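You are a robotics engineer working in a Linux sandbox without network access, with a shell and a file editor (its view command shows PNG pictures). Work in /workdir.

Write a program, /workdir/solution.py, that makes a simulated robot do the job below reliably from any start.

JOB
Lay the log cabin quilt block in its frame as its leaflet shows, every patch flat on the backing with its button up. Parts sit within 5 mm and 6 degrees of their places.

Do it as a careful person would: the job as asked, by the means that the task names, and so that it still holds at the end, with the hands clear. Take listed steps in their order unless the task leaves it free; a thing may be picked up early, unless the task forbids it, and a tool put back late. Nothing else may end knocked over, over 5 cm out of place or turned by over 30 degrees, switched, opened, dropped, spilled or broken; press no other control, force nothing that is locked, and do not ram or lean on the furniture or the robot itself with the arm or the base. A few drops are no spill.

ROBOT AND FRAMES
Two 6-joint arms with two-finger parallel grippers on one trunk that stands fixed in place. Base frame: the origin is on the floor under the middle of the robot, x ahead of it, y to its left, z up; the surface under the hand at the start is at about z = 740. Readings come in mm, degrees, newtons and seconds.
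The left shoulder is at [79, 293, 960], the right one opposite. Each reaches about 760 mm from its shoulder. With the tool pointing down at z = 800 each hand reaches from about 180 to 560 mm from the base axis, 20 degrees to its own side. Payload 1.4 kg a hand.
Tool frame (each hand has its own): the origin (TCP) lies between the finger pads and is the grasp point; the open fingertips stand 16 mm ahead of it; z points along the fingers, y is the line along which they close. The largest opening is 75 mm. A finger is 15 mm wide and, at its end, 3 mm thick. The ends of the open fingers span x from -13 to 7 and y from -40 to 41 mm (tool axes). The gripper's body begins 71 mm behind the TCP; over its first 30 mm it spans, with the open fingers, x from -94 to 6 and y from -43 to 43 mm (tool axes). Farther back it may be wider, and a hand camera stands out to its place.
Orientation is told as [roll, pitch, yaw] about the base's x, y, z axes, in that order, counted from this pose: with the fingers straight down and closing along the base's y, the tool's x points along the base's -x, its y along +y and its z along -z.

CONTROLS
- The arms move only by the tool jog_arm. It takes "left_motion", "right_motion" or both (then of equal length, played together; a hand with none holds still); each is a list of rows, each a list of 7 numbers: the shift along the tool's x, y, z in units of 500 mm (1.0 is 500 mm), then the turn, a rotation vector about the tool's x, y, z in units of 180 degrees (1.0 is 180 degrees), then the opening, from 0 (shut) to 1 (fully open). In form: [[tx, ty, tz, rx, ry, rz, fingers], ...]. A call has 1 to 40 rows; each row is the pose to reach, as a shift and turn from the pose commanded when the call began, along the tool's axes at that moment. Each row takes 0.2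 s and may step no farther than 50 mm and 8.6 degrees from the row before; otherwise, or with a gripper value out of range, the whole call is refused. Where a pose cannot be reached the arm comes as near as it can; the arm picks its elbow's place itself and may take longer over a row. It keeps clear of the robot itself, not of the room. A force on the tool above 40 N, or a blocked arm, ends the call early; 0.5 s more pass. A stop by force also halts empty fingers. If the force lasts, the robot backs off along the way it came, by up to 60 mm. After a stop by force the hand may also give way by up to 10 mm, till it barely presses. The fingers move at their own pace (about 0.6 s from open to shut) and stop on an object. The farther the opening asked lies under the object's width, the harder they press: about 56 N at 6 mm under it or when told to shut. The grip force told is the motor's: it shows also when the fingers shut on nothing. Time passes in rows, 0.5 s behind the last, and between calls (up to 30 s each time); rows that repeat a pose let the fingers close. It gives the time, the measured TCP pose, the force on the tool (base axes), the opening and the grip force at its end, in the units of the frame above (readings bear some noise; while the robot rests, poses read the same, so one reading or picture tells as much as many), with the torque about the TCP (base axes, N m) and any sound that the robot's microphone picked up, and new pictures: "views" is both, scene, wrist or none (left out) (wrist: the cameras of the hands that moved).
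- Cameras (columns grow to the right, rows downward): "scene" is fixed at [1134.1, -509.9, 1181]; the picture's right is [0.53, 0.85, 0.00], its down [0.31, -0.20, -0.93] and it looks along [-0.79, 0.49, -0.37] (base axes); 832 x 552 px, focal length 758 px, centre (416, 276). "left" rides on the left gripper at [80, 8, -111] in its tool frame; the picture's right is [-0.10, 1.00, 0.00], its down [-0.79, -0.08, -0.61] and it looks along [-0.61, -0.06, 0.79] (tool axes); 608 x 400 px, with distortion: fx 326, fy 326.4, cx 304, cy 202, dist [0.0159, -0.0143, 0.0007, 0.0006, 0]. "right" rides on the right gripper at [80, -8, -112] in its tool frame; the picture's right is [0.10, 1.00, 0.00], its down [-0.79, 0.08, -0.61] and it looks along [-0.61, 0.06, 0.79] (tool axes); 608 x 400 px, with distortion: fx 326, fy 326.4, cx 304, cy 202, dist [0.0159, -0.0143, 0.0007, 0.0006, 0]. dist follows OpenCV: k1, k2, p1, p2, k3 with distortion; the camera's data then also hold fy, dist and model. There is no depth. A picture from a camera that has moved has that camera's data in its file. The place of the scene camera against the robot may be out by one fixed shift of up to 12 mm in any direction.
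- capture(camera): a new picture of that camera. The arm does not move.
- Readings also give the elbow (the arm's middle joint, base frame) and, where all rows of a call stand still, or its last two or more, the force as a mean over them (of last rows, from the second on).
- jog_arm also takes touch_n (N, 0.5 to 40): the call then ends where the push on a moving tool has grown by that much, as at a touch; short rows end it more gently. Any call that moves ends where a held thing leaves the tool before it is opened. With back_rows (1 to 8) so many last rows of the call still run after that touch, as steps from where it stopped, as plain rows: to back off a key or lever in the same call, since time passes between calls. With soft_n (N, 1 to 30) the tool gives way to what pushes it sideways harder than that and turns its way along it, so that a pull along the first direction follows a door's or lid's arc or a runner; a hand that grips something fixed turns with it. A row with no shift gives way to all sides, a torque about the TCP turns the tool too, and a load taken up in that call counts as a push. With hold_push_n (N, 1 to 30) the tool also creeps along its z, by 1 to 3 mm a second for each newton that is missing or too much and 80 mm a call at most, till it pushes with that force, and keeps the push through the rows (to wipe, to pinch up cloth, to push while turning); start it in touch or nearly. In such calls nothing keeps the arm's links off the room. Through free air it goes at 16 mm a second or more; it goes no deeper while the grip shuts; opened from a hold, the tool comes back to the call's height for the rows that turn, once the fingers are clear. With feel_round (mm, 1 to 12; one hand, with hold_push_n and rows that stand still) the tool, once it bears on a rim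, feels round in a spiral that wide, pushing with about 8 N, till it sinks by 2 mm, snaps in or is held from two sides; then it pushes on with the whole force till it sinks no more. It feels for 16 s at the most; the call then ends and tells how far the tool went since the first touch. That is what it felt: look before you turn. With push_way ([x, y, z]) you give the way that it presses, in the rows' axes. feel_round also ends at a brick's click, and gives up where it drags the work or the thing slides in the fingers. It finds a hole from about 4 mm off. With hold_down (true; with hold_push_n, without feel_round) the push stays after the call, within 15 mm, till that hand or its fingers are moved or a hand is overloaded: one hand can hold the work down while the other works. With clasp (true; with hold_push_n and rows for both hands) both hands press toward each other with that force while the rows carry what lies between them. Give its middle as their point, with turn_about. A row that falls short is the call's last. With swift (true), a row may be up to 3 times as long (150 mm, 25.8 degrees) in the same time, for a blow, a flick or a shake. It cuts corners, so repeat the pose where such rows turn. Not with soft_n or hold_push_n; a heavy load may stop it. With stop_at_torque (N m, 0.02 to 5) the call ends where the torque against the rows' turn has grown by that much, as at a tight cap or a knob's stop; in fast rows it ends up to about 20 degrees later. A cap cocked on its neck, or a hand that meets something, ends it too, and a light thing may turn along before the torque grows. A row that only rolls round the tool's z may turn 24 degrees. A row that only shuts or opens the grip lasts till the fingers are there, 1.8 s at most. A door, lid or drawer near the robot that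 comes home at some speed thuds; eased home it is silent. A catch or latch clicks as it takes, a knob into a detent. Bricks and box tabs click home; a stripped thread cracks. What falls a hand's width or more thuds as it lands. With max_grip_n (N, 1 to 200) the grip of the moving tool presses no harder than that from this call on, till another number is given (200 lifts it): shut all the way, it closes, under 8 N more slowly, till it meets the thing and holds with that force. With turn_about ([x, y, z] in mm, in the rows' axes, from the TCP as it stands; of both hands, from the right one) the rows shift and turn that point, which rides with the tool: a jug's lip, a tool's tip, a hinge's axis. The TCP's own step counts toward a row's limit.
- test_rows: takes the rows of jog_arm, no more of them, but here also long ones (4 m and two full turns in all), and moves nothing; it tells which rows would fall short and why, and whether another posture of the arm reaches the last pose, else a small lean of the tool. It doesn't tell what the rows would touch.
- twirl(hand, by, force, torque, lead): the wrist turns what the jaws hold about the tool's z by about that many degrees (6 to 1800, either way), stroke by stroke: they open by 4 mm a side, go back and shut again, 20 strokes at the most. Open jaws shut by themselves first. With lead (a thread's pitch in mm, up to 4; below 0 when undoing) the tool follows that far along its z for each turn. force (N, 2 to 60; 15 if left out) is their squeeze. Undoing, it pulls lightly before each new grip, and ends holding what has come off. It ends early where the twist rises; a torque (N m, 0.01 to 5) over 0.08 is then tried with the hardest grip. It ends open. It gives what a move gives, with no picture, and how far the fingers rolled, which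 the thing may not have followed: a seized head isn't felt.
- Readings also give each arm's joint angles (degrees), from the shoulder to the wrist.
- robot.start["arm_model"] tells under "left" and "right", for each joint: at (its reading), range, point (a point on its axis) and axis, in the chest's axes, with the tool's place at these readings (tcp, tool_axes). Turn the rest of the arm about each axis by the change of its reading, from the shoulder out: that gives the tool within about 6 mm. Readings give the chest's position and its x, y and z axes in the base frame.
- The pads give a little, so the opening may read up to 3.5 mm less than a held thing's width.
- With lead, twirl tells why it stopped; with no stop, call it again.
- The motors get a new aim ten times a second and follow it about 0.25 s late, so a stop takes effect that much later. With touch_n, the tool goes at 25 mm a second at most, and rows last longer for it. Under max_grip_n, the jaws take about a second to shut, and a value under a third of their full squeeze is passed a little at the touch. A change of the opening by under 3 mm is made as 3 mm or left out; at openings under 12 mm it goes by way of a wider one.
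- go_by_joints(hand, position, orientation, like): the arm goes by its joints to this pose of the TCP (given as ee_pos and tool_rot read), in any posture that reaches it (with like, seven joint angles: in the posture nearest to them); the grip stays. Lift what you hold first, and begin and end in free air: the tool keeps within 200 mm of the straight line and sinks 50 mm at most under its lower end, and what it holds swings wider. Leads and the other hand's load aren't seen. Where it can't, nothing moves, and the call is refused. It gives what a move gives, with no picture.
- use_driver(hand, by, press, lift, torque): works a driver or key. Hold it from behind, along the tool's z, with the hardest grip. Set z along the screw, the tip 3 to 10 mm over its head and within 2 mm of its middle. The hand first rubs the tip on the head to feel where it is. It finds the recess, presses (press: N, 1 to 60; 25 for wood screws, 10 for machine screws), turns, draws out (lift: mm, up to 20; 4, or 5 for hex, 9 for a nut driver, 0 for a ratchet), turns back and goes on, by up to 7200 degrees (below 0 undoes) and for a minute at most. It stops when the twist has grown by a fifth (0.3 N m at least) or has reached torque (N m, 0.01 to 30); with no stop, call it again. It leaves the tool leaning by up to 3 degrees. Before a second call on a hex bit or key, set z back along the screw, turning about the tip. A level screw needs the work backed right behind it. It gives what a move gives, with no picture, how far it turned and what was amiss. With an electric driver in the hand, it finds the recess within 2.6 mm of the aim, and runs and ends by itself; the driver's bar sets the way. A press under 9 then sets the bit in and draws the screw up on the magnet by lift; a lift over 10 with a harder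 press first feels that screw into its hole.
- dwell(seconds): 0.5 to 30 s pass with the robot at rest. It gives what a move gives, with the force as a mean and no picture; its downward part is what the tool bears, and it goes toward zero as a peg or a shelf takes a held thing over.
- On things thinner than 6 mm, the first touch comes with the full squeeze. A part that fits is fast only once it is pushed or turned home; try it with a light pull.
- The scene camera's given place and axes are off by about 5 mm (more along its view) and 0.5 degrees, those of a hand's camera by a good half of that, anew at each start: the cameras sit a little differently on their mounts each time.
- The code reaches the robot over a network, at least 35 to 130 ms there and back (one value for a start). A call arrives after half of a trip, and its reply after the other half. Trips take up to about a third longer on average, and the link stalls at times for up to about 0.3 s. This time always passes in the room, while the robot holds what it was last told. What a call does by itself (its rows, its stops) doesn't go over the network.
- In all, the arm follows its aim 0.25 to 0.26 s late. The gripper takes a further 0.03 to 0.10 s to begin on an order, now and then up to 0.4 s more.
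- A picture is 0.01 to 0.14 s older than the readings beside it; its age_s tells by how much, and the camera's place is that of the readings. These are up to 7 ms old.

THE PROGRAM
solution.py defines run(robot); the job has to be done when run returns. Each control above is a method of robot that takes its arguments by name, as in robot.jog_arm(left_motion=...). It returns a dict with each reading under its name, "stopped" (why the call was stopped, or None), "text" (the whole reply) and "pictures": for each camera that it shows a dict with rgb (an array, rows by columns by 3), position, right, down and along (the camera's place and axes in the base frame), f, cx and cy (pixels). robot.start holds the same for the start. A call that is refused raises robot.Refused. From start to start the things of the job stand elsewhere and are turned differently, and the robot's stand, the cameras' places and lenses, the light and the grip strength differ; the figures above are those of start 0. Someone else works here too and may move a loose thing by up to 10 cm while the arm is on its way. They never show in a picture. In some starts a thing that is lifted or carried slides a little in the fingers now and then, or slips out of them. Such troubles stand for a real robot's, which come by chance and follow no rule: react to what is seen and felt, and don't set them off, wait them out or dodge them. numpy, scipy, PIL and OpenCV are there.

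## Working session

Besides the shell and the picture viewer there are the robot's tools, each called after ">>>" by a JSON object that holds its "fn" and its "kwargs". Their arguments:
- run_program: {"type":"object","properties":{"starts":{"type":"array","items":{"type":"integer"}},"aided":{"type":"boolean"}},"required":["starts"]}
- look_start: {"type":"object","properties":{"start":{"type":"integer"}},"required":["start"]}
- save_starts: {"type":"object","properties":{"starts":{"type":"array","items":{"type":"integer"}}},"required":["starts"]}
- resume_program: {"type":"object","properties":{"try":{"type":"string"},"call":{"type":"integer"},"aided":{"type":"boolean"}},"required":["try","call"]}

Start 0 reads:
clock: 0.0
left_ee_pos: [355.3, 171.7, 958.9]
left_tool_rot: [-0.3, -0.1, 0.0]
left_wrist_force: [-0.3, -0.3, 0.6]
left_moment: [0.01, 0.0, -0.01]
left_opening: 74.9
left_grip_force: 0.1
left_joint angles: [20.6, 19.9, 0.0, 86.0, 73.9, 89.8, 20.6]
left_elbow: [162.9, 260.9, 1208.0]
right_ee_pos: [317.3, -105.3, 981.8]
right_tool_rot: [0.4, -0.1, 0.0]
right_wrist_force: [-0.1, -0.3, -0.2]
right_moment: [-0.02, 0.02, 0.01]
right_opening: 74.9
right_grip_force: 0.1
right_joint angles: [32.8, 18.9, 0.0, 82.0, 78.8, 89.7, 32.7]
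right_elbow: [149.0, -242.9, 1209.9]
chest position: [-0.2, -0.0, 959.9]
chest axes: [[1.0, -0.0002, 0.0], [0.0002, 1.0, 0.0], [0.0, 0.0, 1.0]]
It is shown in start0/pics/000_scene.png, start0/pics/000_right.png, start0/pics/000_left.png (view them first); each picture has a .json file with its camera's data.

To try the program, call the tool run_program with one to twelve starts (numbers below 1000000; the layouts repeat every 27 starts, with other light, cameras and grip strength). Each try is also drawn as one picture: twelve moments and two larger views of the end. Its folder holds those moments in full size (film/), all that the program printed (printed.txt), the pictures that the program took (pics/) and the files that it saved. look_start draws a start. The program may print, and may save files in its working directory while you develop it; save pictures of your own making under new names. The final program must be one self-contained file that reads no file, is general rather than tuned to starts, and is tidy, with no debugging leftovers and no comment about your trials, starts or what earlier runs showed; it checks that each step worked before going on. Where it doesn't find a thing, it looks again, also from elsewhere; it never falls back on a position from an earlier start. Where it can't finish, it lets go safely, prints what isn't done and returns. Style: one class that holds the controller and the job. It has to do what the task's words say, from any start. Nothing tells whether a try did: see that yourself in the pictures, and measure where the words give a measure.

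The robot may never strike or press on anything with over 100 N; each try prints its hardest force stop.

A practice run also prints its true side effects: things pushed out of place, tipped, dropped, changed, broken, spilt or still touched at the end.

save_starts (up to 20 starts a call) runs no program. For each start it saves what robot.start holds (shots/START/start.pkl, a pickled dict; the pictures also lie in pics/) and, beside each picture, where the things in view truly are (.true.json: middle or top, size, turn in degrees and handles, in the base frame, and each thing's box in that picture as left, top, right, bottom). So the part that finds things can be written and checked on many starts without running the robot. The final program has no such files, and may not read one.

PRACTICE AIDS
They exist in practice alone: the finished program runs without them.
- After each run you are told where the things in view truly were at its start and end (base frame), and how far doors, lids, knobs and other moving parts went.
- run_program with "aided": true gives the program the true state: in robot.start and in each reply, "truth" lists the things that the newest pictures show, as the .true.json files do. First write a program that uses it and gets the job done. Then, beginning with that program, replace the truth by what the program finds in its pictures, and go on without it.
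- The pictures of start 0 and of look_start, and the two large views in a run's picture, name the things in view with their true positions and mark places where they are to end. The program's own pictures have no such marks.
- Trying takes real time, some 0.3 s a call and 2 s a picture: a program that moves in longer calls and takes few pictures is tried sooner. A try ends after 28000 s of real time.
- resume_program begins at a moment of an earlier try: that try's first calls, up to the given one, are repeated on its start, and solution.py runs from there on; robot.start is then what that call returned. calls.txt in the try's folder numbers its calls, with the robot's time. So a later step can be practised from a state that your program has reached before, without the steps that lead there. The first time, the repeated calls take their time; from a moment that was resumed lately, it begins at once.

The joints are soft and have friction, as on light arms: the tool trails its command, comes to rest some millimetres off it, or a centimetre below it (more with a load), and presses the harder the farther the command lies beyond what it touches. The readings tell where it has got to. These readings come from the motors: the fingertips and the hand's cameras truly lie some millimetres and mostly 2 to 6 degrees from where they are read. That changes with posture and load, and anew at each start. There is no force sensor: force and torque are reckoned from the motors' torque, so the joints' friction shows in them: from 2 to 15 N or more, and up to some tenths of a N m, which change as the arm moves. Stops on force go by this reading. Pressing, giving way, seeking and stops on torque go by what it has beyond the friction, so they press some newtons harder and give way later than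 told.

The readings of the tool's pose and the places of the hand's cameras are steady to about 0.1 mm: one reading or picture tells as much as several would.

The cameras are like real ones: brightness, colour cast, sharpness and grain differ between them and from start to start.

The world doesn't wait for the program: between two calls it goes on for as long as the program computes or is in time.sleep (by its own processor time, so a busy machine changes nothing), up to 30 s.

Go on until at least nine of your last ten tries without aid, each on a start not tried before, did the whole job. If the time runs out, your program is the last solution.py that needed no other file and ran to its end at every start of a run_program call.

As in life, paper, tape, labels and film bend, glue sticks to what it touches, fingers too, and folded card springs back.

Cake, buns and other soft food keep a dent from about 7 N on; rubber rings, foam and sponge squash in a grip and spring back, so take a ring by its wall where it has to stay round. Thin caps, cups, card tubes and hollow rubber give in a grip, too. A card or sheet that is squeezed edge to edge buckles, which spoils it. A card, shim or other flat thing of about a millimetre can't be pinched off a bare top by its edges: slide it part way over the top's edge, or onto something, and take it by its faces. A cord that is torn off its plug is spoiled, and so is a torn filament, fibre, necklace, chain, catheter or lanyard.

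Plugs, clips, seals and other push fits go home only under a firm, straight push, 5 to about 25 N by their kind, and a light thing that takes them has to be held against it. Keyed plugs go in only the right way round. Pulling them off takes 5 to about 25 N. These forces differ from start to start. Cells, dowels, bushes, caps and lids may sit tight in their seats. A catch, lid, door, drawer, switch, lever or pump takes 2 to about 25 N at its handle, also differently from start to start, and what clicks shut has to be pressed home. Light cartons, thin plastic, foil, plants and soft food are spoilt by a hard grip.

```bash
cd /workdir; ls -laR . | head -50; for f in start0/pics/*.json; do echo $f; cat $f; echo; done; nproc; free -g; python3 -c "import cv2, scipy, numpy; print(cv2.__version__, scipy.__version__, numpy.__version__)"
```

```text
.:
total 16
drwxr-xr-x  4 agent agent 4096 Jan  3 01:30 .
drwxr-xr-x 22 root  root  4096 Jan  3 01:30 ..
drwxr-xr-x  2 agent agent 4096 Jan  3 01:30 pics
drwxr-xr-x  3 agent agent 4096 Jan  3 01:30 start0

./pics:
total 8
drwxr-xr-x 2 agent agent 4096 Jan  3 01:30 .
drwxr-xr-x 4 agent agent 4096 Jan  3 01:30 ..

./start0:
total 12
drwxr-xr-x 3 agent agent 4096 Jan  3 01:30 .
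drwxr-xr-x 4 agent agent 4096 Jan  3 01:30 ..
drwxr-xr-x 2 agent agent 4096 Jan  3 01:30 pics

./start0/pics:
total 1440
drwxr-xr-x 2 agent agent   4096 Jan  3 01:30 .
drwxr-xr-x 3 agent agent   4096 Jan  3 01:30 ..
-rw-r--r-- 1 agent agent    275 Jan  1  1970 000_left.json
-rw-r--r-- 1 agent agent 380652 Jan  1  1970 000_left.png
-rw-r--r-- 1 agent agent    275 Jan  1  1970 000_right.json
-rw-r--r-- 1 agent agent 336935 Jan  1  1970 000_right.png
-rw-r--r-- 1 agent agent    196 Jan  1  1970 000_scene.json
-rw-r--r-- 1 agent agent 730384 Jan  1  1970 000_scene.png
start0/pics/000_left.json
{"position": [273.5, 179.8, 1070.0], "right": [0.0981, 0.9952, -0.005], "down": [0.7852, -0.0743, 0.6147], "along": [0.6113, -0.0642, -0.7888], "f": 326.0, "cx": 304.0, "cy": 202.0, "fy": 326.4, "dist": [0.0159, -0.0143, 0.0007, 0.0006, 0], "model": "radial", "age_s": 0.043}
start0/pics/000_right.json
{"position": [237.3, -115.4, 1094.1], "right": [-0.0983, 0.9951, 0.0066], "down": [0.7858, 0.0736, 0.6142], "along": [0.6107, 0.0656, -0.7892], "f": 326.0, "cx": 304.0, "cy": 202.0, "fy": 326.4, "dist": [0.0159, -0.0143, 0.0007, 0.0006, 0], "model": "radial", "age_s": 0.037}
start0/pics/000_scene.json
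{"position": [1134.1, -509.9, 1181.0], "right": [0.5311, 0.8473, 0.0], "down": [0.3138, -0.1967, -0.9289], "along": [-0.787, 0.4934, -0.3704], "f": 758.3, "cx": 416.0, "cy": 276.0, "age_s": 0.064}
2
               total        used        free      shared  buff/cache   available
Mem:               3           0           3           0           0           3
Swap:              0           0           0
4.12.0 1.16.1 2.3.5
```

View /workdir/start0/pics/000_scene.png

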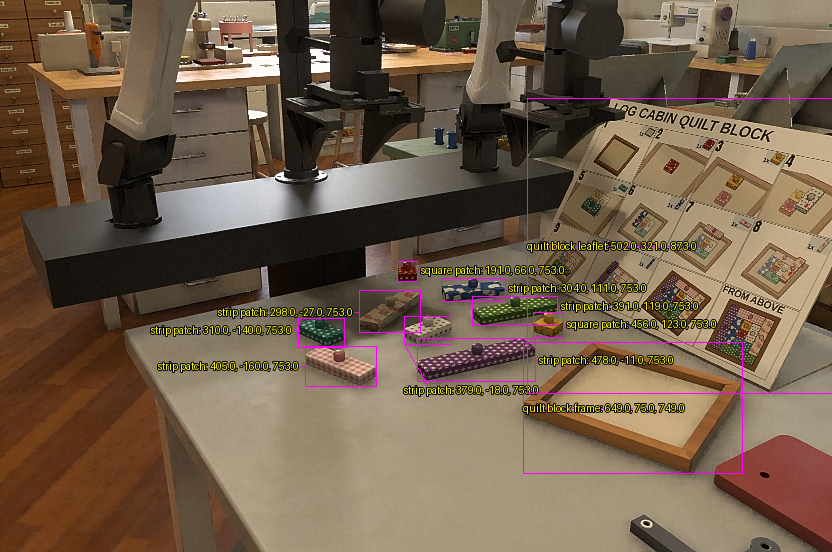

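View /workdir/start0/pics/000_right.png

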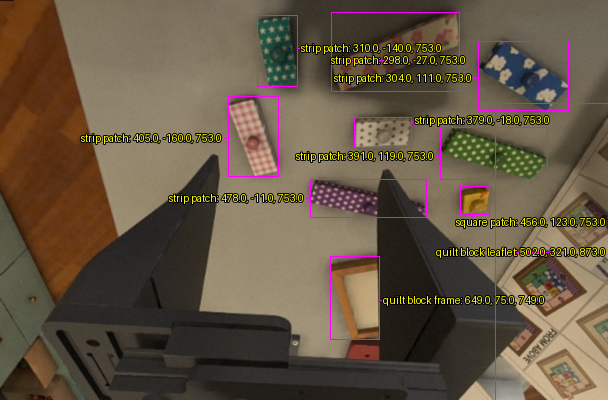

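View /workdir/start0/pics/000_left.png

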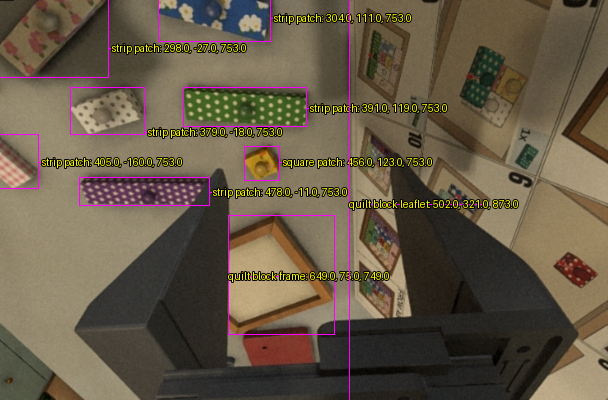

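>>> {"fn": "save_starts", "kwargs": {"starts": [0,1,2,3,4,5,6,7,8,9,10,11,12,13,14,15,16,17,18,19]}}

```text
shots/0: start.pkl, pics/000_scene.true.json, pics/000_right.true.json, pics/000_left.true.json
shots/1: start.pkl, pics/000_scene.true.json, pics/000_right.true.json, pics/000_left.true.json
shots/2: start.pkl, pics/000_scene.true.json, pics/000_right.true.json, pics/000_left.true.json
shots/3: start.pkl, pics/000_scene.true.json, pics/000_right.true.json, pics/000_left.true.json
shots/4: start.pkl, pics/000_scene.true.json, pics/000_right.true.json, pics/000_left.true.json
shots/5: start.pkl, pics/000_scene.true.json, pics/000_right.true.json, pics/000_left.true.json
shots/6: start.pkl, pics/000_scene.true.json, pics/000_right.true.json, pics/000_left.true.json
shots/7: start.pkl, pics/000_scene.true.json, pics/000_right.true.json, pics/000_left.true.json
shots/8: start.pkl, pics/000_scene.true.json, pics/000_right.true.json, pics/000_left.true.json
shots/9: start.pkl, pics/000_scene.true.json, pics/000_right.true.json, pics/000_left.true.json
shots/10: start.pkl, pics/000_scene.true.json, pics/000_right.true.json, pics/000_left.true.json
shots/11: start.pkl, pics/000_scene.true.json, pics/000_right.true.json, pics/000_left.true.json
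shots/12: start.pkl, pics/000_scene.true.json, pics/000_right.true.json, pics/000_left.true.json
shots/13: start.pkl, pics/000_scene.true.json, pics/000_right.true.json, pics/000_left.true.json
shots/14: start.pkl, pics/000_scene.true.json, pics/000_right.true.json, pics/000_left.true.json
shots/15: start.pkl, pics/000_scene.true.json, pics/000_right.true.json, pics/000_left.true.json
shots/16: start.pkl, pics/000_scene.true.json, pics/000_right.true.json, pics/000_left.true.json
shots/17: start.pkl, pics/000_scene.true.json, pics/000_right.true.json, pics/000_left.true.json
shots/18: start.pkl, pics/000_scene.true.json, pics/000_right.true.json, pics/000_left.true.json
shots/19: start.pkl, pics/000_scene.true.json, pics/000_right.true.json, pics/000_left.true.json
```

>>> {"fn": "look_start", "kwargs": {"start": 1}}

```text
clock: 0.0
left_ee_pos: [322.4, 85.8, 962.4]
left_tool_rot: [-0.7, -0.5, 0.0]
left_wrist_force: [0.9, 0.1, 0.8]
left_moment: [-0.04, 0.0, -0.02]
left_opening: 75.1
left_grip_force: 0.1
left_joint angles: [34.9, 21.9, 0.0, 82.4, 74.9, 89.7, 34.8]
left_elbow: [157.2, 231.9, 1205.1]
right_ee_pos: [397.9, -301.6, 960.1]
right_tool_rot: [-0.9, 0.2, 0.3]
right_wrist_force: [0.2, 0.2, 0.4]
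right_moment: [-0.02, 0.03, -0.01]
right_opening: 75.1
right_grip_force: 0.0
right_joint angles: [0.2, 24.7, 0.0, 79.0, 76.5, 90.9, -0.1]
right_elbow: [190.1, -300.0, 1200.2]
chest position: [0.0, -0.0, 960.1]
chest axes: [[1.0, 0.0, 0.0], [0.0, 1.0, 0.0], [0.0, 0.0, 1.0]]
pictures: runs/002_start1/pics/000_scene.png, runs/002_start1/pics/000_right.png, runs/002_start1/pics/000_left.png
```

>>> {"fn": "save_starts", "kwargs": {"starts": [20,21,22,23,24,25,26,27,28,29,30,31,32,33,34,35,36,37,38,39]}}

```text
shots/20: start.pkl, pics/000_scene.true.json, pics/000_right.true.json, pics/000_left.true.json
shots/21: start.pkl, pics/000_scene.true.json, pics/000_right.true.json, pics/000_left.true.json
shots/22: start.pkl, pics/000_scene.true.json, pics/000_right.true.json, pics/000_left.true.json
shots/23: start.pkl, pics/000_scene.true.json, pics/000_right.true.json, pics/000_left.true.json
shots/24: start.pkl, pics/000_scene.true.json, pics/000_right.true.json, pics/000_left.true.json
shots/25: start.pkl, pics/000_scene.true.json, pics/000_right.true.json, pics/000_left.true.json
shots/26: start.pkl, pics/000_scene.true.json, pics/000_right.true.json, pics/000_left.true.json
shots/27: start.pkl, pics/000_scene.true.json, pics/000_right.true.json, pics/000_left.true.json
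shots/28: start.pkl, pics/000_scene.true.json, pics/000_right.true.json, pics/000_left.true.json
shots/29: start.pkl, pics/000_scene.true.json, pics/000_right.true.json, pics/000_left.true.json
shots/30: start.pkl, pics/000_scene.true.json, pics/000_right.true.json, pics/000_left.true.json
shots/31: start.pkl, pics/000_scene.true.json, pics/000_right.true.json, pics/000_left.true.json
shots/32: start.pkl, pics/000_scene.true.json, pics/000_right.true.json, pics/000_left.true.json
shots/33: start.pkl, pics/000_scene.true.json, pics/000_right.true.json, pics/000_left.true.json
shots/34: start.pkl, pics/000_scene.true.json, pics/000_right.true.json, pics/000_left.true.json
shots/35: start.pkl, pics/000_scene.true.json, pics/000_right.true.json, pics/000_left.true.json
shots/36: start.pkl, pics/000_scene.true.json, pics/000_right.true.json, pics/000_left.true.json
shots/37: start.pkl, pics/000_scene.true.json, pics/000_right.true.json, pics/000_left.true.json
shots/38: start.pkl, pics/000_scene.true.json, pics/000_right.true.json, pics/000_left.true.json
shots/39: start.pkl, pics/000_scene.true.json, pics/000_right.true.json, pics/000_left.true.json
```

```bash
cd /workdir; ls -R shots/0 runs; cat shots/0/pics/000_scene.true.json; echo; python3 -c "
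import pickle
d=pickle.load(open('shots/0/start.pkl','rb'))
for k,v in d.items():
    if k=='pictures':
        for c,p in v.items(): print(c,{a:(b if a!='rgb' else b.shape) for a,b in p.items()})
    else: print(k,':',v)
"
```

```text
runs:
002_start1

runs/002_start1:
pics

runs/002_start1/pics:
000_left.json
000_left.png
000_right.json
000_right.png
000_scene.json
000_scene.png

shots/0:
pics
start.pkl

shots/0/pics:
000_left.json
000_left.png
000_left.true.json
000_right.json
000_right.png
000_right.true.json
000_scene.json
000_scene.png
000_scene.true.json
{"time_s": 0.0, "things": [{"name": "quilt block frame", "centre": [649.0, 75.0, 749.0], "size": [179.0, 179.0, 18.0], "yaw": 22.0, "tilt": 0, "foot_top_z": [740.0, 758.0], "box": [523, 342, 742, 473]}, {"name": "square patch", "centre": [191.0, 66.0, 753.0], "size": [30.0, 30.0, 26.0], "yaw": -28.0, "tilt": 0, "foot_top_z": [740.0, 766.0], "box": [397, 261, 417, 281]}, {"name": "square patch", "centre": [456.0, 123.0, 753.0], "size": [30.0, 30.0, 26.0], "yaw": 19.0, "tilt": 0, "foot_top_z": [740.0, 766.0], "box": [533, 312, 563, 337]}, {"name": "strip patch", "centre": [379.0, -18.0, 753.0], "size": [30.0, 60.0, 26.0], "yaw": 10.0, "tilt": 0, "foot_top_z": [740.0, 766.0], "box": [404, 316, 451, 344]}, {"name": "strip patch", "centre": [310.0, -140.0, 753.0], "size": [30.0, 60.0, 26.0], "yaw": 104.0, "tilt": 0, "foot_top_z": [740.0, 766.0], "box": [298, 318, 344, 347]}, {"name": "strip patch", "centre": [304.0, 111.0, 753.0], "size": [30.0, 90.0, 26.0], "yaw": -20.0, "tilt": 0, "foot_top_z": [740.0, 766.0], "box": [441, 278, 505, 301]}, {"name": "strip patch", "centre": [405.0, -160.0, 753.0], "size": [30.0, 90.0, 26.0], "yaw": -69.0, "tilt": 0, "foot_top_z": [740.0, 766.0], "box": [305, 346, 376, 386]}, {"name":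 "strip patch", "centre": [298.0, -27.0, 753.0], "size": [30.0, 120.0, 26.0], "yaw": 29.0, "tilt": 0, "foot_top_z": [740.0, 766.0], "box": [359, 290, 420, 332]}, {"name": "strip patch", "centre": [391.0, 119.0, 753.0], "size": [30.0, 120.0, 26.0], "yaw": -10.0, "tilt": 0, "foot_top_z": [740.0, 766.0], "box": [472, 296, 557, 325]}, {"name": "strip patch", "centre": [478.0, -11.0, 753.0], "size": [30.0, 150.0, 26.0], "yaw": -8.0, "tilt": 0, "foot_top_z": [740.0, 766.0], "box": [417, 338, 535, 381]}, {"name": "quilt block leaflet", "centre": [502.0, 321.0, 873.0], "size": [420.0, 193.0, 265.0], "yaw": 0.0, "tilt": 0, "foot_top_z": [740.0, 1005.0], "box": [527, 98, 832, 393]}]}
stopped : None
text : clock: 0.0
left_ee_pos: [355.3, 171.7, 958.9]
left_tool_rot: [-0.3, -0.1, 0.0]
left_wrist_force: [-0.3, -0.3, 0.6]
left_moment: [0.01, 0.0, -0.01]
left_opening: 74.9
left_grip_force: 0.1
left_joint angles: [20.6, 19.9, 0.0, 86.0, 73.9, 89.8, 20.6]
left_elbow: [162.9, 260.9, 1208.0]
right_ee_pos: [317.3, -105.3, 981.8]
right_tool_rot: [0.4, -0.1, 0.0]
right_wrist_force: [-0.1, -0.3, -0.2]
right_moment: [-0.02, 0.02, 0.01]
right_opening: 74.9
right_grip_force: 0.1
right_joint angles: [32.8, 18.9, 0.0, 82.0, 78.8, 89.7, 32.7]
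right_elbow: [149.0, -242.9, 1209.9]
chest position: [-0.2, -0.0, 959.9]
chest axes: [[1.0, -0.0002, 0.0], [0.0002, 1.0, 0.0], [0.0, 0.0, 1.0]]
clock : 0.0
left_ee_pos : [355.3, 171.7, 958.9]
left_tool_rot : [-0.3, -0.1, 0.0]
left_wrist_force : [-0.3, -0.3, 0.6]
left_moment : [0.01, 0.0, -0.01]
left_opening : 74.9
left_grip_force : 0.1
left_joint angles : [20.6, 19.9, 0.0, 86.0, 73.9, 89.8, 20.6]
left_elbow : [162.9, 260.9, 1208.0]
right_ee_pos : [317.3, -105.3, 981.8]
right_tool_rot : [0.4, -0.1, 0.0]
right_wrist_force : [-0.1, -0.3, -0.2]
right_moment : [-0.02, 0.02, 0.01]
right_opening : 74.9
right_grip_force : 0.1
right_joint angles : [32.8, 18.9, 0.0, 82.0, 78.8, 89.7, 32.7]
right_elbow : [149.0, -242.9, 1209.9]
chest position : [-0.2, -0.0, 959.9]
chest axes : [[1.0, -0.0002, 0.0], [0.0002, 1.0, 0.0], [0.0, 0.0, 1.0]]
scene {'position': array([1134.1, -509.9, 1181. ]), 'right': array([0.5311, 0.8473, 0.    ]), 'down': array([ 0.3138, -0.1967, -0.9289]), 'along': array([-0.787 ,  0.4934, -0.3704]), 'f': 758.3, 'cx': 416.0, 'cy': 276.0, 'age_s': 0.064, 'rgb': (552, 832, 3)}
right {'position': array([ 237.3, -115.4, 1094.1]), 'right': array([-0.0983,  0.9951,  0.0066]), 'down': array([0.7858, 0.0736, 0.6142]), 'along': array([ 0.6107,  0.0656, -0.7892]), 'f': 326.0, 'cx': 304.0, 'cy': 202.0, 'fy': 326.4, 'dist': array([ 0.0159, -0.0143,  0.0007,  0.0006,  0.    ]), 'model': 'radial', 'age_s': 0.037, 'rgb': (400, 608, 3)}
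left {'position': array([ 273.5,  179.8, 1070. ]), 'right': array([ 0.0981,  0.9952, -0.005 ]), 'down': array([ 0.7852, -0.0743,  0.6147]), 'along': array([ 0.6113, -0.0642, -0.7888]), 'f': 326.0, 'cx': 304.0, 'cy': 202.0, 'fy': 326.4, 'dist': array([ 0.0159, -0.0143,  0.0007,  0.0006,  0.    ]), 'model': 'radial', 'age_s': 0.043, 'rgb': (400, 608, 3)}
arm_model : {'left': {'at': [20.62, 19.86, 0.0, 85.97, 73.95, 89.75, 20.61], 'range': [[-148.0, 173.0], [-88.0, 118.0], [0.0, 0.0], [2.0, 175.0], [-88.0, 88.0], [2.0, 178.0], [-118.0, 118.0]], 'point': [[60.0, 300.0, -40.9], [78.7, 292.9, 0.0], [78.7, 292.9, 0.0], [162.6, 261.4, 248.3], [398.6, 172.6, 239.2], [435.8, 158.6, 165.4], [398.9, 172.3, 129.9]], 'axis': [[0.0, 0.0, -1.0], [0.3521, 0.936, 0.0], [0.0, 0.0, 0.0], [0.3521, 0.936, 0.0], [0.3521, 0.936, 0.0], [0.936, -0.3521, 0.004], [-0.0022, 0.0054, 1.0]], 'slides': [False, False, False, False, False, False, False], 'tcp': [355.2, 171.6, -1.2], 'tool_axes': [[-1.0, 0.0002, -0.0022], [0.0002, 1.0, -0.0054], [0.0022, -0.0054, -1.0]]}, 'right': {'at': [32.76, 18.94, 0.0, 81.99, 78.78, 89.71, 32.7], 'range': [[-148.0, 173.0], [-88.0, 118.0], [0.0, 0.0], [2.0, 175.0], [-88.0, 88.0], [2.0, 178.0], [-118.0, 118.0]], 'point': [[60.0, -300.0, -40.9], [76.8, -289.2, 0.0], [76.8, -289.2, 0.0], [148.9, -242.8, 249.7], [360.7, -106.5, 262.2], [394.3, -84.9, 188.4], [361.1, -106.0, 152.9]], 'axis': [[0.0, 0.0, 1.0], [-0.5411, 0.841, 0.0], [0.0, 0.0, 0.0], [-0.5411, 0.841, 0.0], [-0.5411, 0.841, 0.0], [-0.8409, -0.5411, -0.0051], [0.0016, 0.007, -1.0]], 'slides': [False, False, False, False, False, False, False], 'tcp': [317.3, -105.2, 21.8], 'tool_axes': [[-1.0, -0.001, -0.0016], [-0.001, 1.0, 0.007], [0.0016, 0.007, -1.0]]}}
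```

View /workdir/runs/002_start1/pics/000_scene.png

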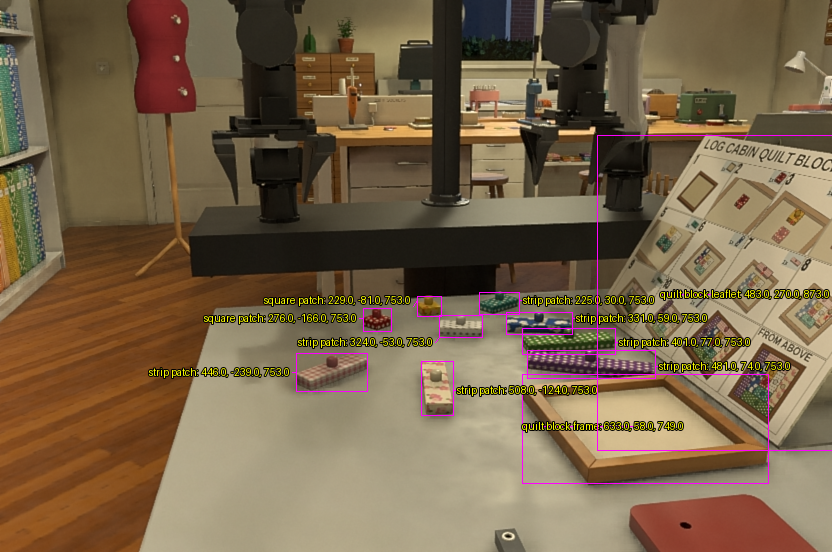

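```bash
cd /workdir; mkdir -p dev; cat > dev/ov.py <<'E'
import json,pickle,numpy as np,cv2
for s in range(40):
    t=json.load(open(f'shots/{s}/pics/000_scene.true.json'))['things']
    d=pickle.load(open(f'shots/{s}/start.pkl','rb'))
    out=[]
    for x in t:
        if 'frame' in x['name'] or 'leaflet' in x['name']: out.append((x['name'][12:],x['centre'],x['yaw'],x['size']))
    P=np.array([x['centre'] for x in t if 'patch' in x['name']])
    print(s,out,len(P),P.min(0),P.max(0),d['pictures']['scene']['position'],[x['name'] for x in t if 'patch' not in x['name'] and 'quilt' not in x['name']], set(x['tilt'] for x in t))
for k in range(0,40,9):
    ims=[cv2.resize(cv2.imread(f'shots/{s}/pics/000_scene.png'),(624,414),interpolation=cv2.INTER_AREA) if s<40 else np.zeros((414,624,3),np.uint8) for s in range(k,k+9)]
    for i,im in enumerate(ims): cv2.putText(im,str(k+i),(10,30),0,1,(0,255,255),2)
    cv2.imwrite(f'dev/ov{k}.png',np.vstack([np.hstack(ims[i:i+3]) for i in (0,3,6)]))
E
python3 dev/ov.py
```

```text
0 [('frame', [649.0, 75.0, 749.0], 22.0, [179.0, 179.0, 18.0]), ('leaflet', [502.0, 321.0, 873.0], 0.0, [420.0, 193.0, 265.0])] 9 [ 191. -160.  753.] [478. 123. 753.] [1134.1 -509.9 1181. ] [] {0}
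1 [('frame', [633.0, 58.0, 749.0], -88.0, [179.0, 179.0, 18.0]), ('leaflet', [483.0, 270.0, 873.0], 1.0, [420.0, 193.0, 265.0])] 9 [ 225. -239.  753.] [508.  77. 753.] [1267.5 -268.4 1104.3] [] {0}
2 [('frame', [695.0, -64.0, 749.0], 166.0, [179.0, 179.0, 18.0]), ('leaflet', [545.0, 274.0, 873.0], 0.0, [420.0, 193.0, 265.0])] 9 [ 266. -171.  753.] [486. 263. 753.] [1262.5 -547.6 1106.6] [] {0}
3 [('frame', [645.0, -30.0, 749.0], -146.0, [179.0, 179.0, 18.0]), ('leaflet', [423.0, -98.0, 897.0], -176.0, [420.0, 193.0, 265.0])] 7 [ 198. -247.  753.] [456. 178. 753.] [  24.   -10.  1472.8] [] {0, 4}
4 [('frame', [740.0, 128.0, 749.0], 69.0, [179.0, 179.0, 18.0]), ('leaflet', [595.0, 374.0, 873.0], 0.0, [420.0, 193.0, 265.0])] 9 [ 312. -154.  753.] [724. 224. 753.] [1363.8 -127.5 1185.8] [] {0}
5 [('frame', [707.0, 114.0, 749.0], 12.0, [179.0, 179.0, 18.0]), ('leaflet', [496.0, 376.0, 873.0], -2.0, [420.0, 193.0, 265.0])] 9 [ 264. -149.  753.] [556. 216. 753.] [1294.7 -277.8 1272.3] [] {0}
6 [('frame', [679.0, 65.0, 749.0], -160.0, [179.0, 179.0, 18.0]), ('leaflet', [574.0, 328.0, 873.0], -1.0, [420.0, 193.0, 265.0])] 9 [ 255. -153.  753.] [522. 147. 753.] [1604.9 -481.3 1324.3] [] {0}
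7 [('frame', [690.0, -59.0, 749.0], 177.0, [179.0, 179.0, 18.0]), ('leaflet', [560.0, 258.0, 873.0], 1.0, [420.0, 193.0, 265.0])] 9 [ 295. -297.  753.] [546.  89. 753.] [1143.  -778.6 1077.6] [] {0}
8 [('frame', [624.0, 65.0, 749.0], 14.0, [179.0, 179.0, 18.0]), ('leaflet', [575.0, 292.0, 873.0], 0.0, [420.0, 193.0, 265.0])] 9 [ 190. -225.  753.] [568. 254. 753.] [1151.2 -360.5 1158.1] [] {0}
9 [('frame', [677.0, 82.0, 749.0], -94.0, [179.0, 179.0, 18.0]), ('leaflet', [529.0, 381.0, 873.0], 0.0, [420.0, 193.0, 265.0])] 9 [ 259. -159.  753.] [634. 334. 753.] [1578.1 -733.5 1145.5] [] {0}
10 [('frame', [639.0, 107.0, 749.0], 90.0, [179.0, 179.0, 18.0]), ('leaflet', [532.0, 373.0, 873.0], 0.0, [420.0, 193.0, 265.0])] 9 [ 237. -154.  753.] [556. 328. 753.] [1463.4 -649.1 1424.2] [] {0}
11 [('frame', [709.0, -20.0, 749.0], 111.0, [179.0, 179.0, 18.0]), ('leaflet', [629.0, 294.0, 873.0], 3.0, [420.0, 193.0, 265.0])] 9 [ 304. -187.  753.] [683. 197. 753.] [1451.4 -218.2 1151.4] [] {0}
12 [('frame', [640.0, -143.0, 749.0], 2.0, [179.0, 179.0, 18.0]), ('leaflet', [552.0, 274.0, 873.0], 0.0, [420.0, 193.0, 265.0])] 9 [ 270. -217.  753.] [666. 113. 753.] [1198.7 -454.  1119.5] [] {0}
13 [('frame', [665.0, -5.0, 749.0], -15.0, [179.0, 179.0, 18.0]), ('leaflet', [594.0, 271.0, 873.0], -1.0, [420.0, 193.0, 265.0])] 9 [ 270. -195.  753.] [636. 206. 753.] [1253.3 -529.8 1124.3] [] {0}
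14 [('frame', [747.0, -150.0, 749.0], -63.0, [179.0, 179.0, 18.0])] 9 [ 309. -349.  753.] [625. -29. 753.] [1287.4 -586.9 1305. ] [] {0}
15 [('frame', [578.0, -105.0, 749.0], 99.0, [179.0, 179.0, 18.0]), ('leaflet', [491.0, 270.0, 873.0], 1.0, [420.0, 193.0, 265.0])] 9 [ 180. -208.  753.] [547. 152. 753.] [1124.4 -488.3 1175.8] [] {0}
16 [('frame', [619.0, 32.0, 749.0], -1.0, [179.0, 179.0, 18.0]), ('leaflet', [560.0, 311.0, 873.0], -1.0, [420.0, 193.0, 265.0])] 9 [ 203. -177.  753.] [624. 178. 753.] [1171.9 -490.  1191.3] [] {0}
17 [('frame', [710.0, -121.0, 749.0], 176.0, [179.0, 179.0, 18.0]), ('leaflet', [528.0, 281.0, 873.0], -1.0, [420.0, 193.0, 265.0])] 9 [ 241. -193.  753.] [602. 128. 753.] [1243.4 -307.7 1150.2] [] {0}
18 [('frame', [691.0, 74.0, 749.0], -151.0, [179.0, 179.0, 18.0]), ('leaflet', [545.0, 324.0, 873.0], 0.0, [420.0, 193.0, 265.0])] 9 [ 272. -191.  753.] [563. 176. 753.] [1360.9 -304.3 1188.1] [] {0}
19 [('frame', [678.0, 121.0, 749.0], -94.0, [179.0, 179.0, 18.0]), ('leaflet', [557.0, 373.0, 873.0], -1.0, [420.0, 193.0, 265.0])] 9 [ 258. -140.  753.] [584. 257. 753.] [1227.1 -365.2 1078.8] [] {0}
20 [('frame', [691.0, -58.0, 749.0], 84.0, [179.0, 179.0, 18.0]), ('leaflet', [533.0, 277.0, 873.0], -1.0, [420.0, 193.0, 265.0])] 9 [ 245. -232.  753.] [512. 183. 753.] [1225.5 -450.1 1166.1] [] {0}
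21 [('frame', [698.0, -84.0, 749.0], 78.0, [179.0, 179.0, 18.0]), ('leaflet', [545.0, 274.0, 873.0], 0.0, [420.0, 193.0, 265.0])] 9 [ 277. -300.  753.] [597. 144. 753.] [1190.4 -495.8 1241. ] [] {0}
22 [('frame', [664.0, 56.0, 749.0], -76.0, [179.0, 179.0, 18.0]), ('leaflet', [579.0, 318.0, 873.0], 0.0, [420.0, 193.0, 265.0])] 9 [ 237. -206.  753.] [582. 135. 753.] [1608.7 -398.3 1322.7] [] {0}
23 [('frame', [397.0, -129.0, 749.0], 132.0, [179.0, 179.0, 18.0])] 9 [ 267. -199.  753.] [596. 277. 753.] [ -202.  -1319.5  1336.5] ['thread guide bar', 'cone stand base', 'mast thumb nut', 'spool pin', 'spool pin'] {0}
24 [('frame', [652.0, 3.0, 749.0], 7.0, [179.0, 179.0, 18.0]), ('leaflet', [568.0, 258.0, 873.0], -3.0, [420.0, 193.0, 265.0])] 9 [ 260. -207.  753.] [627. 105. 753.] [1101.4 -656.5 1147.2] [] {0}
25 [('frame', [658.0, -38.0, 749.0], 172.0, [179.0, 179.0, 18.0]), ('leaflet', [525.0, 275.0, 873.0], 1.0, [420.0, 193.0, 265.0])] 9 [ 187. -268.  753.] [593. 137. 753.] [1620.5 -372.4 1170.9] [] {0}
26 [('frame', [670.0, -33.0, 749.0], -64.0, [179.0, 179.0, 18.0]), ('leaflet', [541.0, 258.0, 873.0], -1.0, [420.0, 193.0, 265.0])] 9 [ 257. -171.  753.] [509. 167. 753.] [1288.2 -337.2 1197.8] [] {0}
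27 [('frame', [649.0, 75.0, 749.0], 22.0, [179.0, 179.0, 18.0]), ('leaflet', [502.0, 321.0, 873.0], 0.0, [420.0, 193.0, 265.0])] 9 [ 191. -160.  753.] [478. 123. 753.] [1493.  -502.1 1331.8] [] {0}
28 [('frame', [633.0, 58.0, 749.0], -88.0, [179.0, 179.0, 18.0]), ('leaflet', [483.0, 270.0, 873.0], 1.0, [420.0, 193.0, 265.0])] 9 [ 225. -239.  753.] [508.  77. 753.] [1179.1 -512.6 1155.6] [] {0}
29 [('frame', [695.0, -64.0, 749.0], 166.0, [179.0, 179.0, 18.0]), ('leaflet', [545.0, 274.0, 873.0], 0.0, [420.0, 193.0, 265.0])] 9 [ 266. -171.  753.] [486. 263. 753.] [1361.6 -847.8 1424.9] [] {0}
30 [('frame', [645.0, -30.0, 749.0], -146.0, [179.0, 179.0, 18.0]), ('leaflet', [423.0, -98.0, 897.0], -176.0, [420.0, 193.0, 265.0])] 7 [ 198. -247.  753.] [456. 178. 753.] [  18.7  -20.7 1470.5] [] {0, 4}
31 [('frame', [740.0, 128.0, 749.0], 69.0, [179.0, 179.0, 18.0]), ('leaflet', [595.0, 374.0, 873.0], 0.0, [420.0, 193.0, 265.0])] 9 [ 313. -154.  753.] [724. 224. 753.] [1188.1 -551.  1163.9] [] {0}
32 [('frame', [707.0, 114.0, 749.0], 12.0, [179.0, 179.0, 18.0]), ('leaflet', [496.0, 376.0, 873.0], -2.0, [420.0, 193.0, 265.0])] 9 [ 264. -149.  753.] [557. 216. 753.] [1366.4 -200.3 1109.5] [] {0}
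33 [('frame', [679.0, 65.0, 749.0], -160.0, [179.0, 179.0, 18.0]), ('leaflet', [574.0, 328.0, 873.0], -1.0, [420.0, 193.0, 265.0])] 9 [ 255. -153.  753.] [522. 147. 753.] [1565.8 -651.6 1223.7] [] {0}
34 [('frame', [690.0, -59.0, 749.0], 177.0, [179.0, 179.0, 18.0]), ('leaflet', [560.0, 258.0, 873.0], 1.0, [420.0, 193.0, 265.0])] 9 [ 295. -297.  753.] [546.  89. 753.] [1304.7 -518.8 1110.8] [] {0}
35 [('frame', [624.0, 65.0, 749.0], 14.0, [179.0, 179.0, 18.0]), ('leaflet', [575.0, 293.0, 873.0], 0.0, [420.0, 193.0, 265.0])] 9 [ 190. -225.  753.] [568. 254. 753.] [1176.5 -352.5 1081.1] [] {0}
36 [('frame', [677.0, 82.0, 749.0], -94.0, [179.0, 179.0, 18.0]), ('leaflet', [529.0, 381.0, 873.0], 0.0, [420.0, 193.0, 265.0])] 9 [ 259. -159.  753.] [634. 334. 753.] [1378.8 -137.4 1221. ] [] {0}
37 [('frame', [639.0, 107.0, 749.0], 90.0, [179.0, 179.0, 18.0]), ('leaflet', [532.0, 373.0, 873.0], 0.0, [420.0, 193.0, 265.0])] 9 [ 237. -154.  753.] [556. 328. 753.] [1326.5 -191.5 1248.8] [] {0}
38 [('frame', [709.0, -20.0, 749.0], 111.0, [179.0, 179.0, 18.0]), ('leaflet', [629.0, 294.0, 873.0], 3.0, [420.0, 193.0, 265.0])] 9 [ 304. -187.  753.] [683. 197. 753.] [1209.7 -619.7 1242.2] [] {0}
39 [('frame', [640.0, -143.0, 749.0], 2.0, [179.0, 179.0, 18.0]), ('leaflet', [552.0, 274.0, 873.0], 0.0, [420.0, 193.0, 265.0])] 9 [ 270. -217.  753.] [666. 113. 753.] [1042.6 -681.1 1098.4] [] {0}
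```

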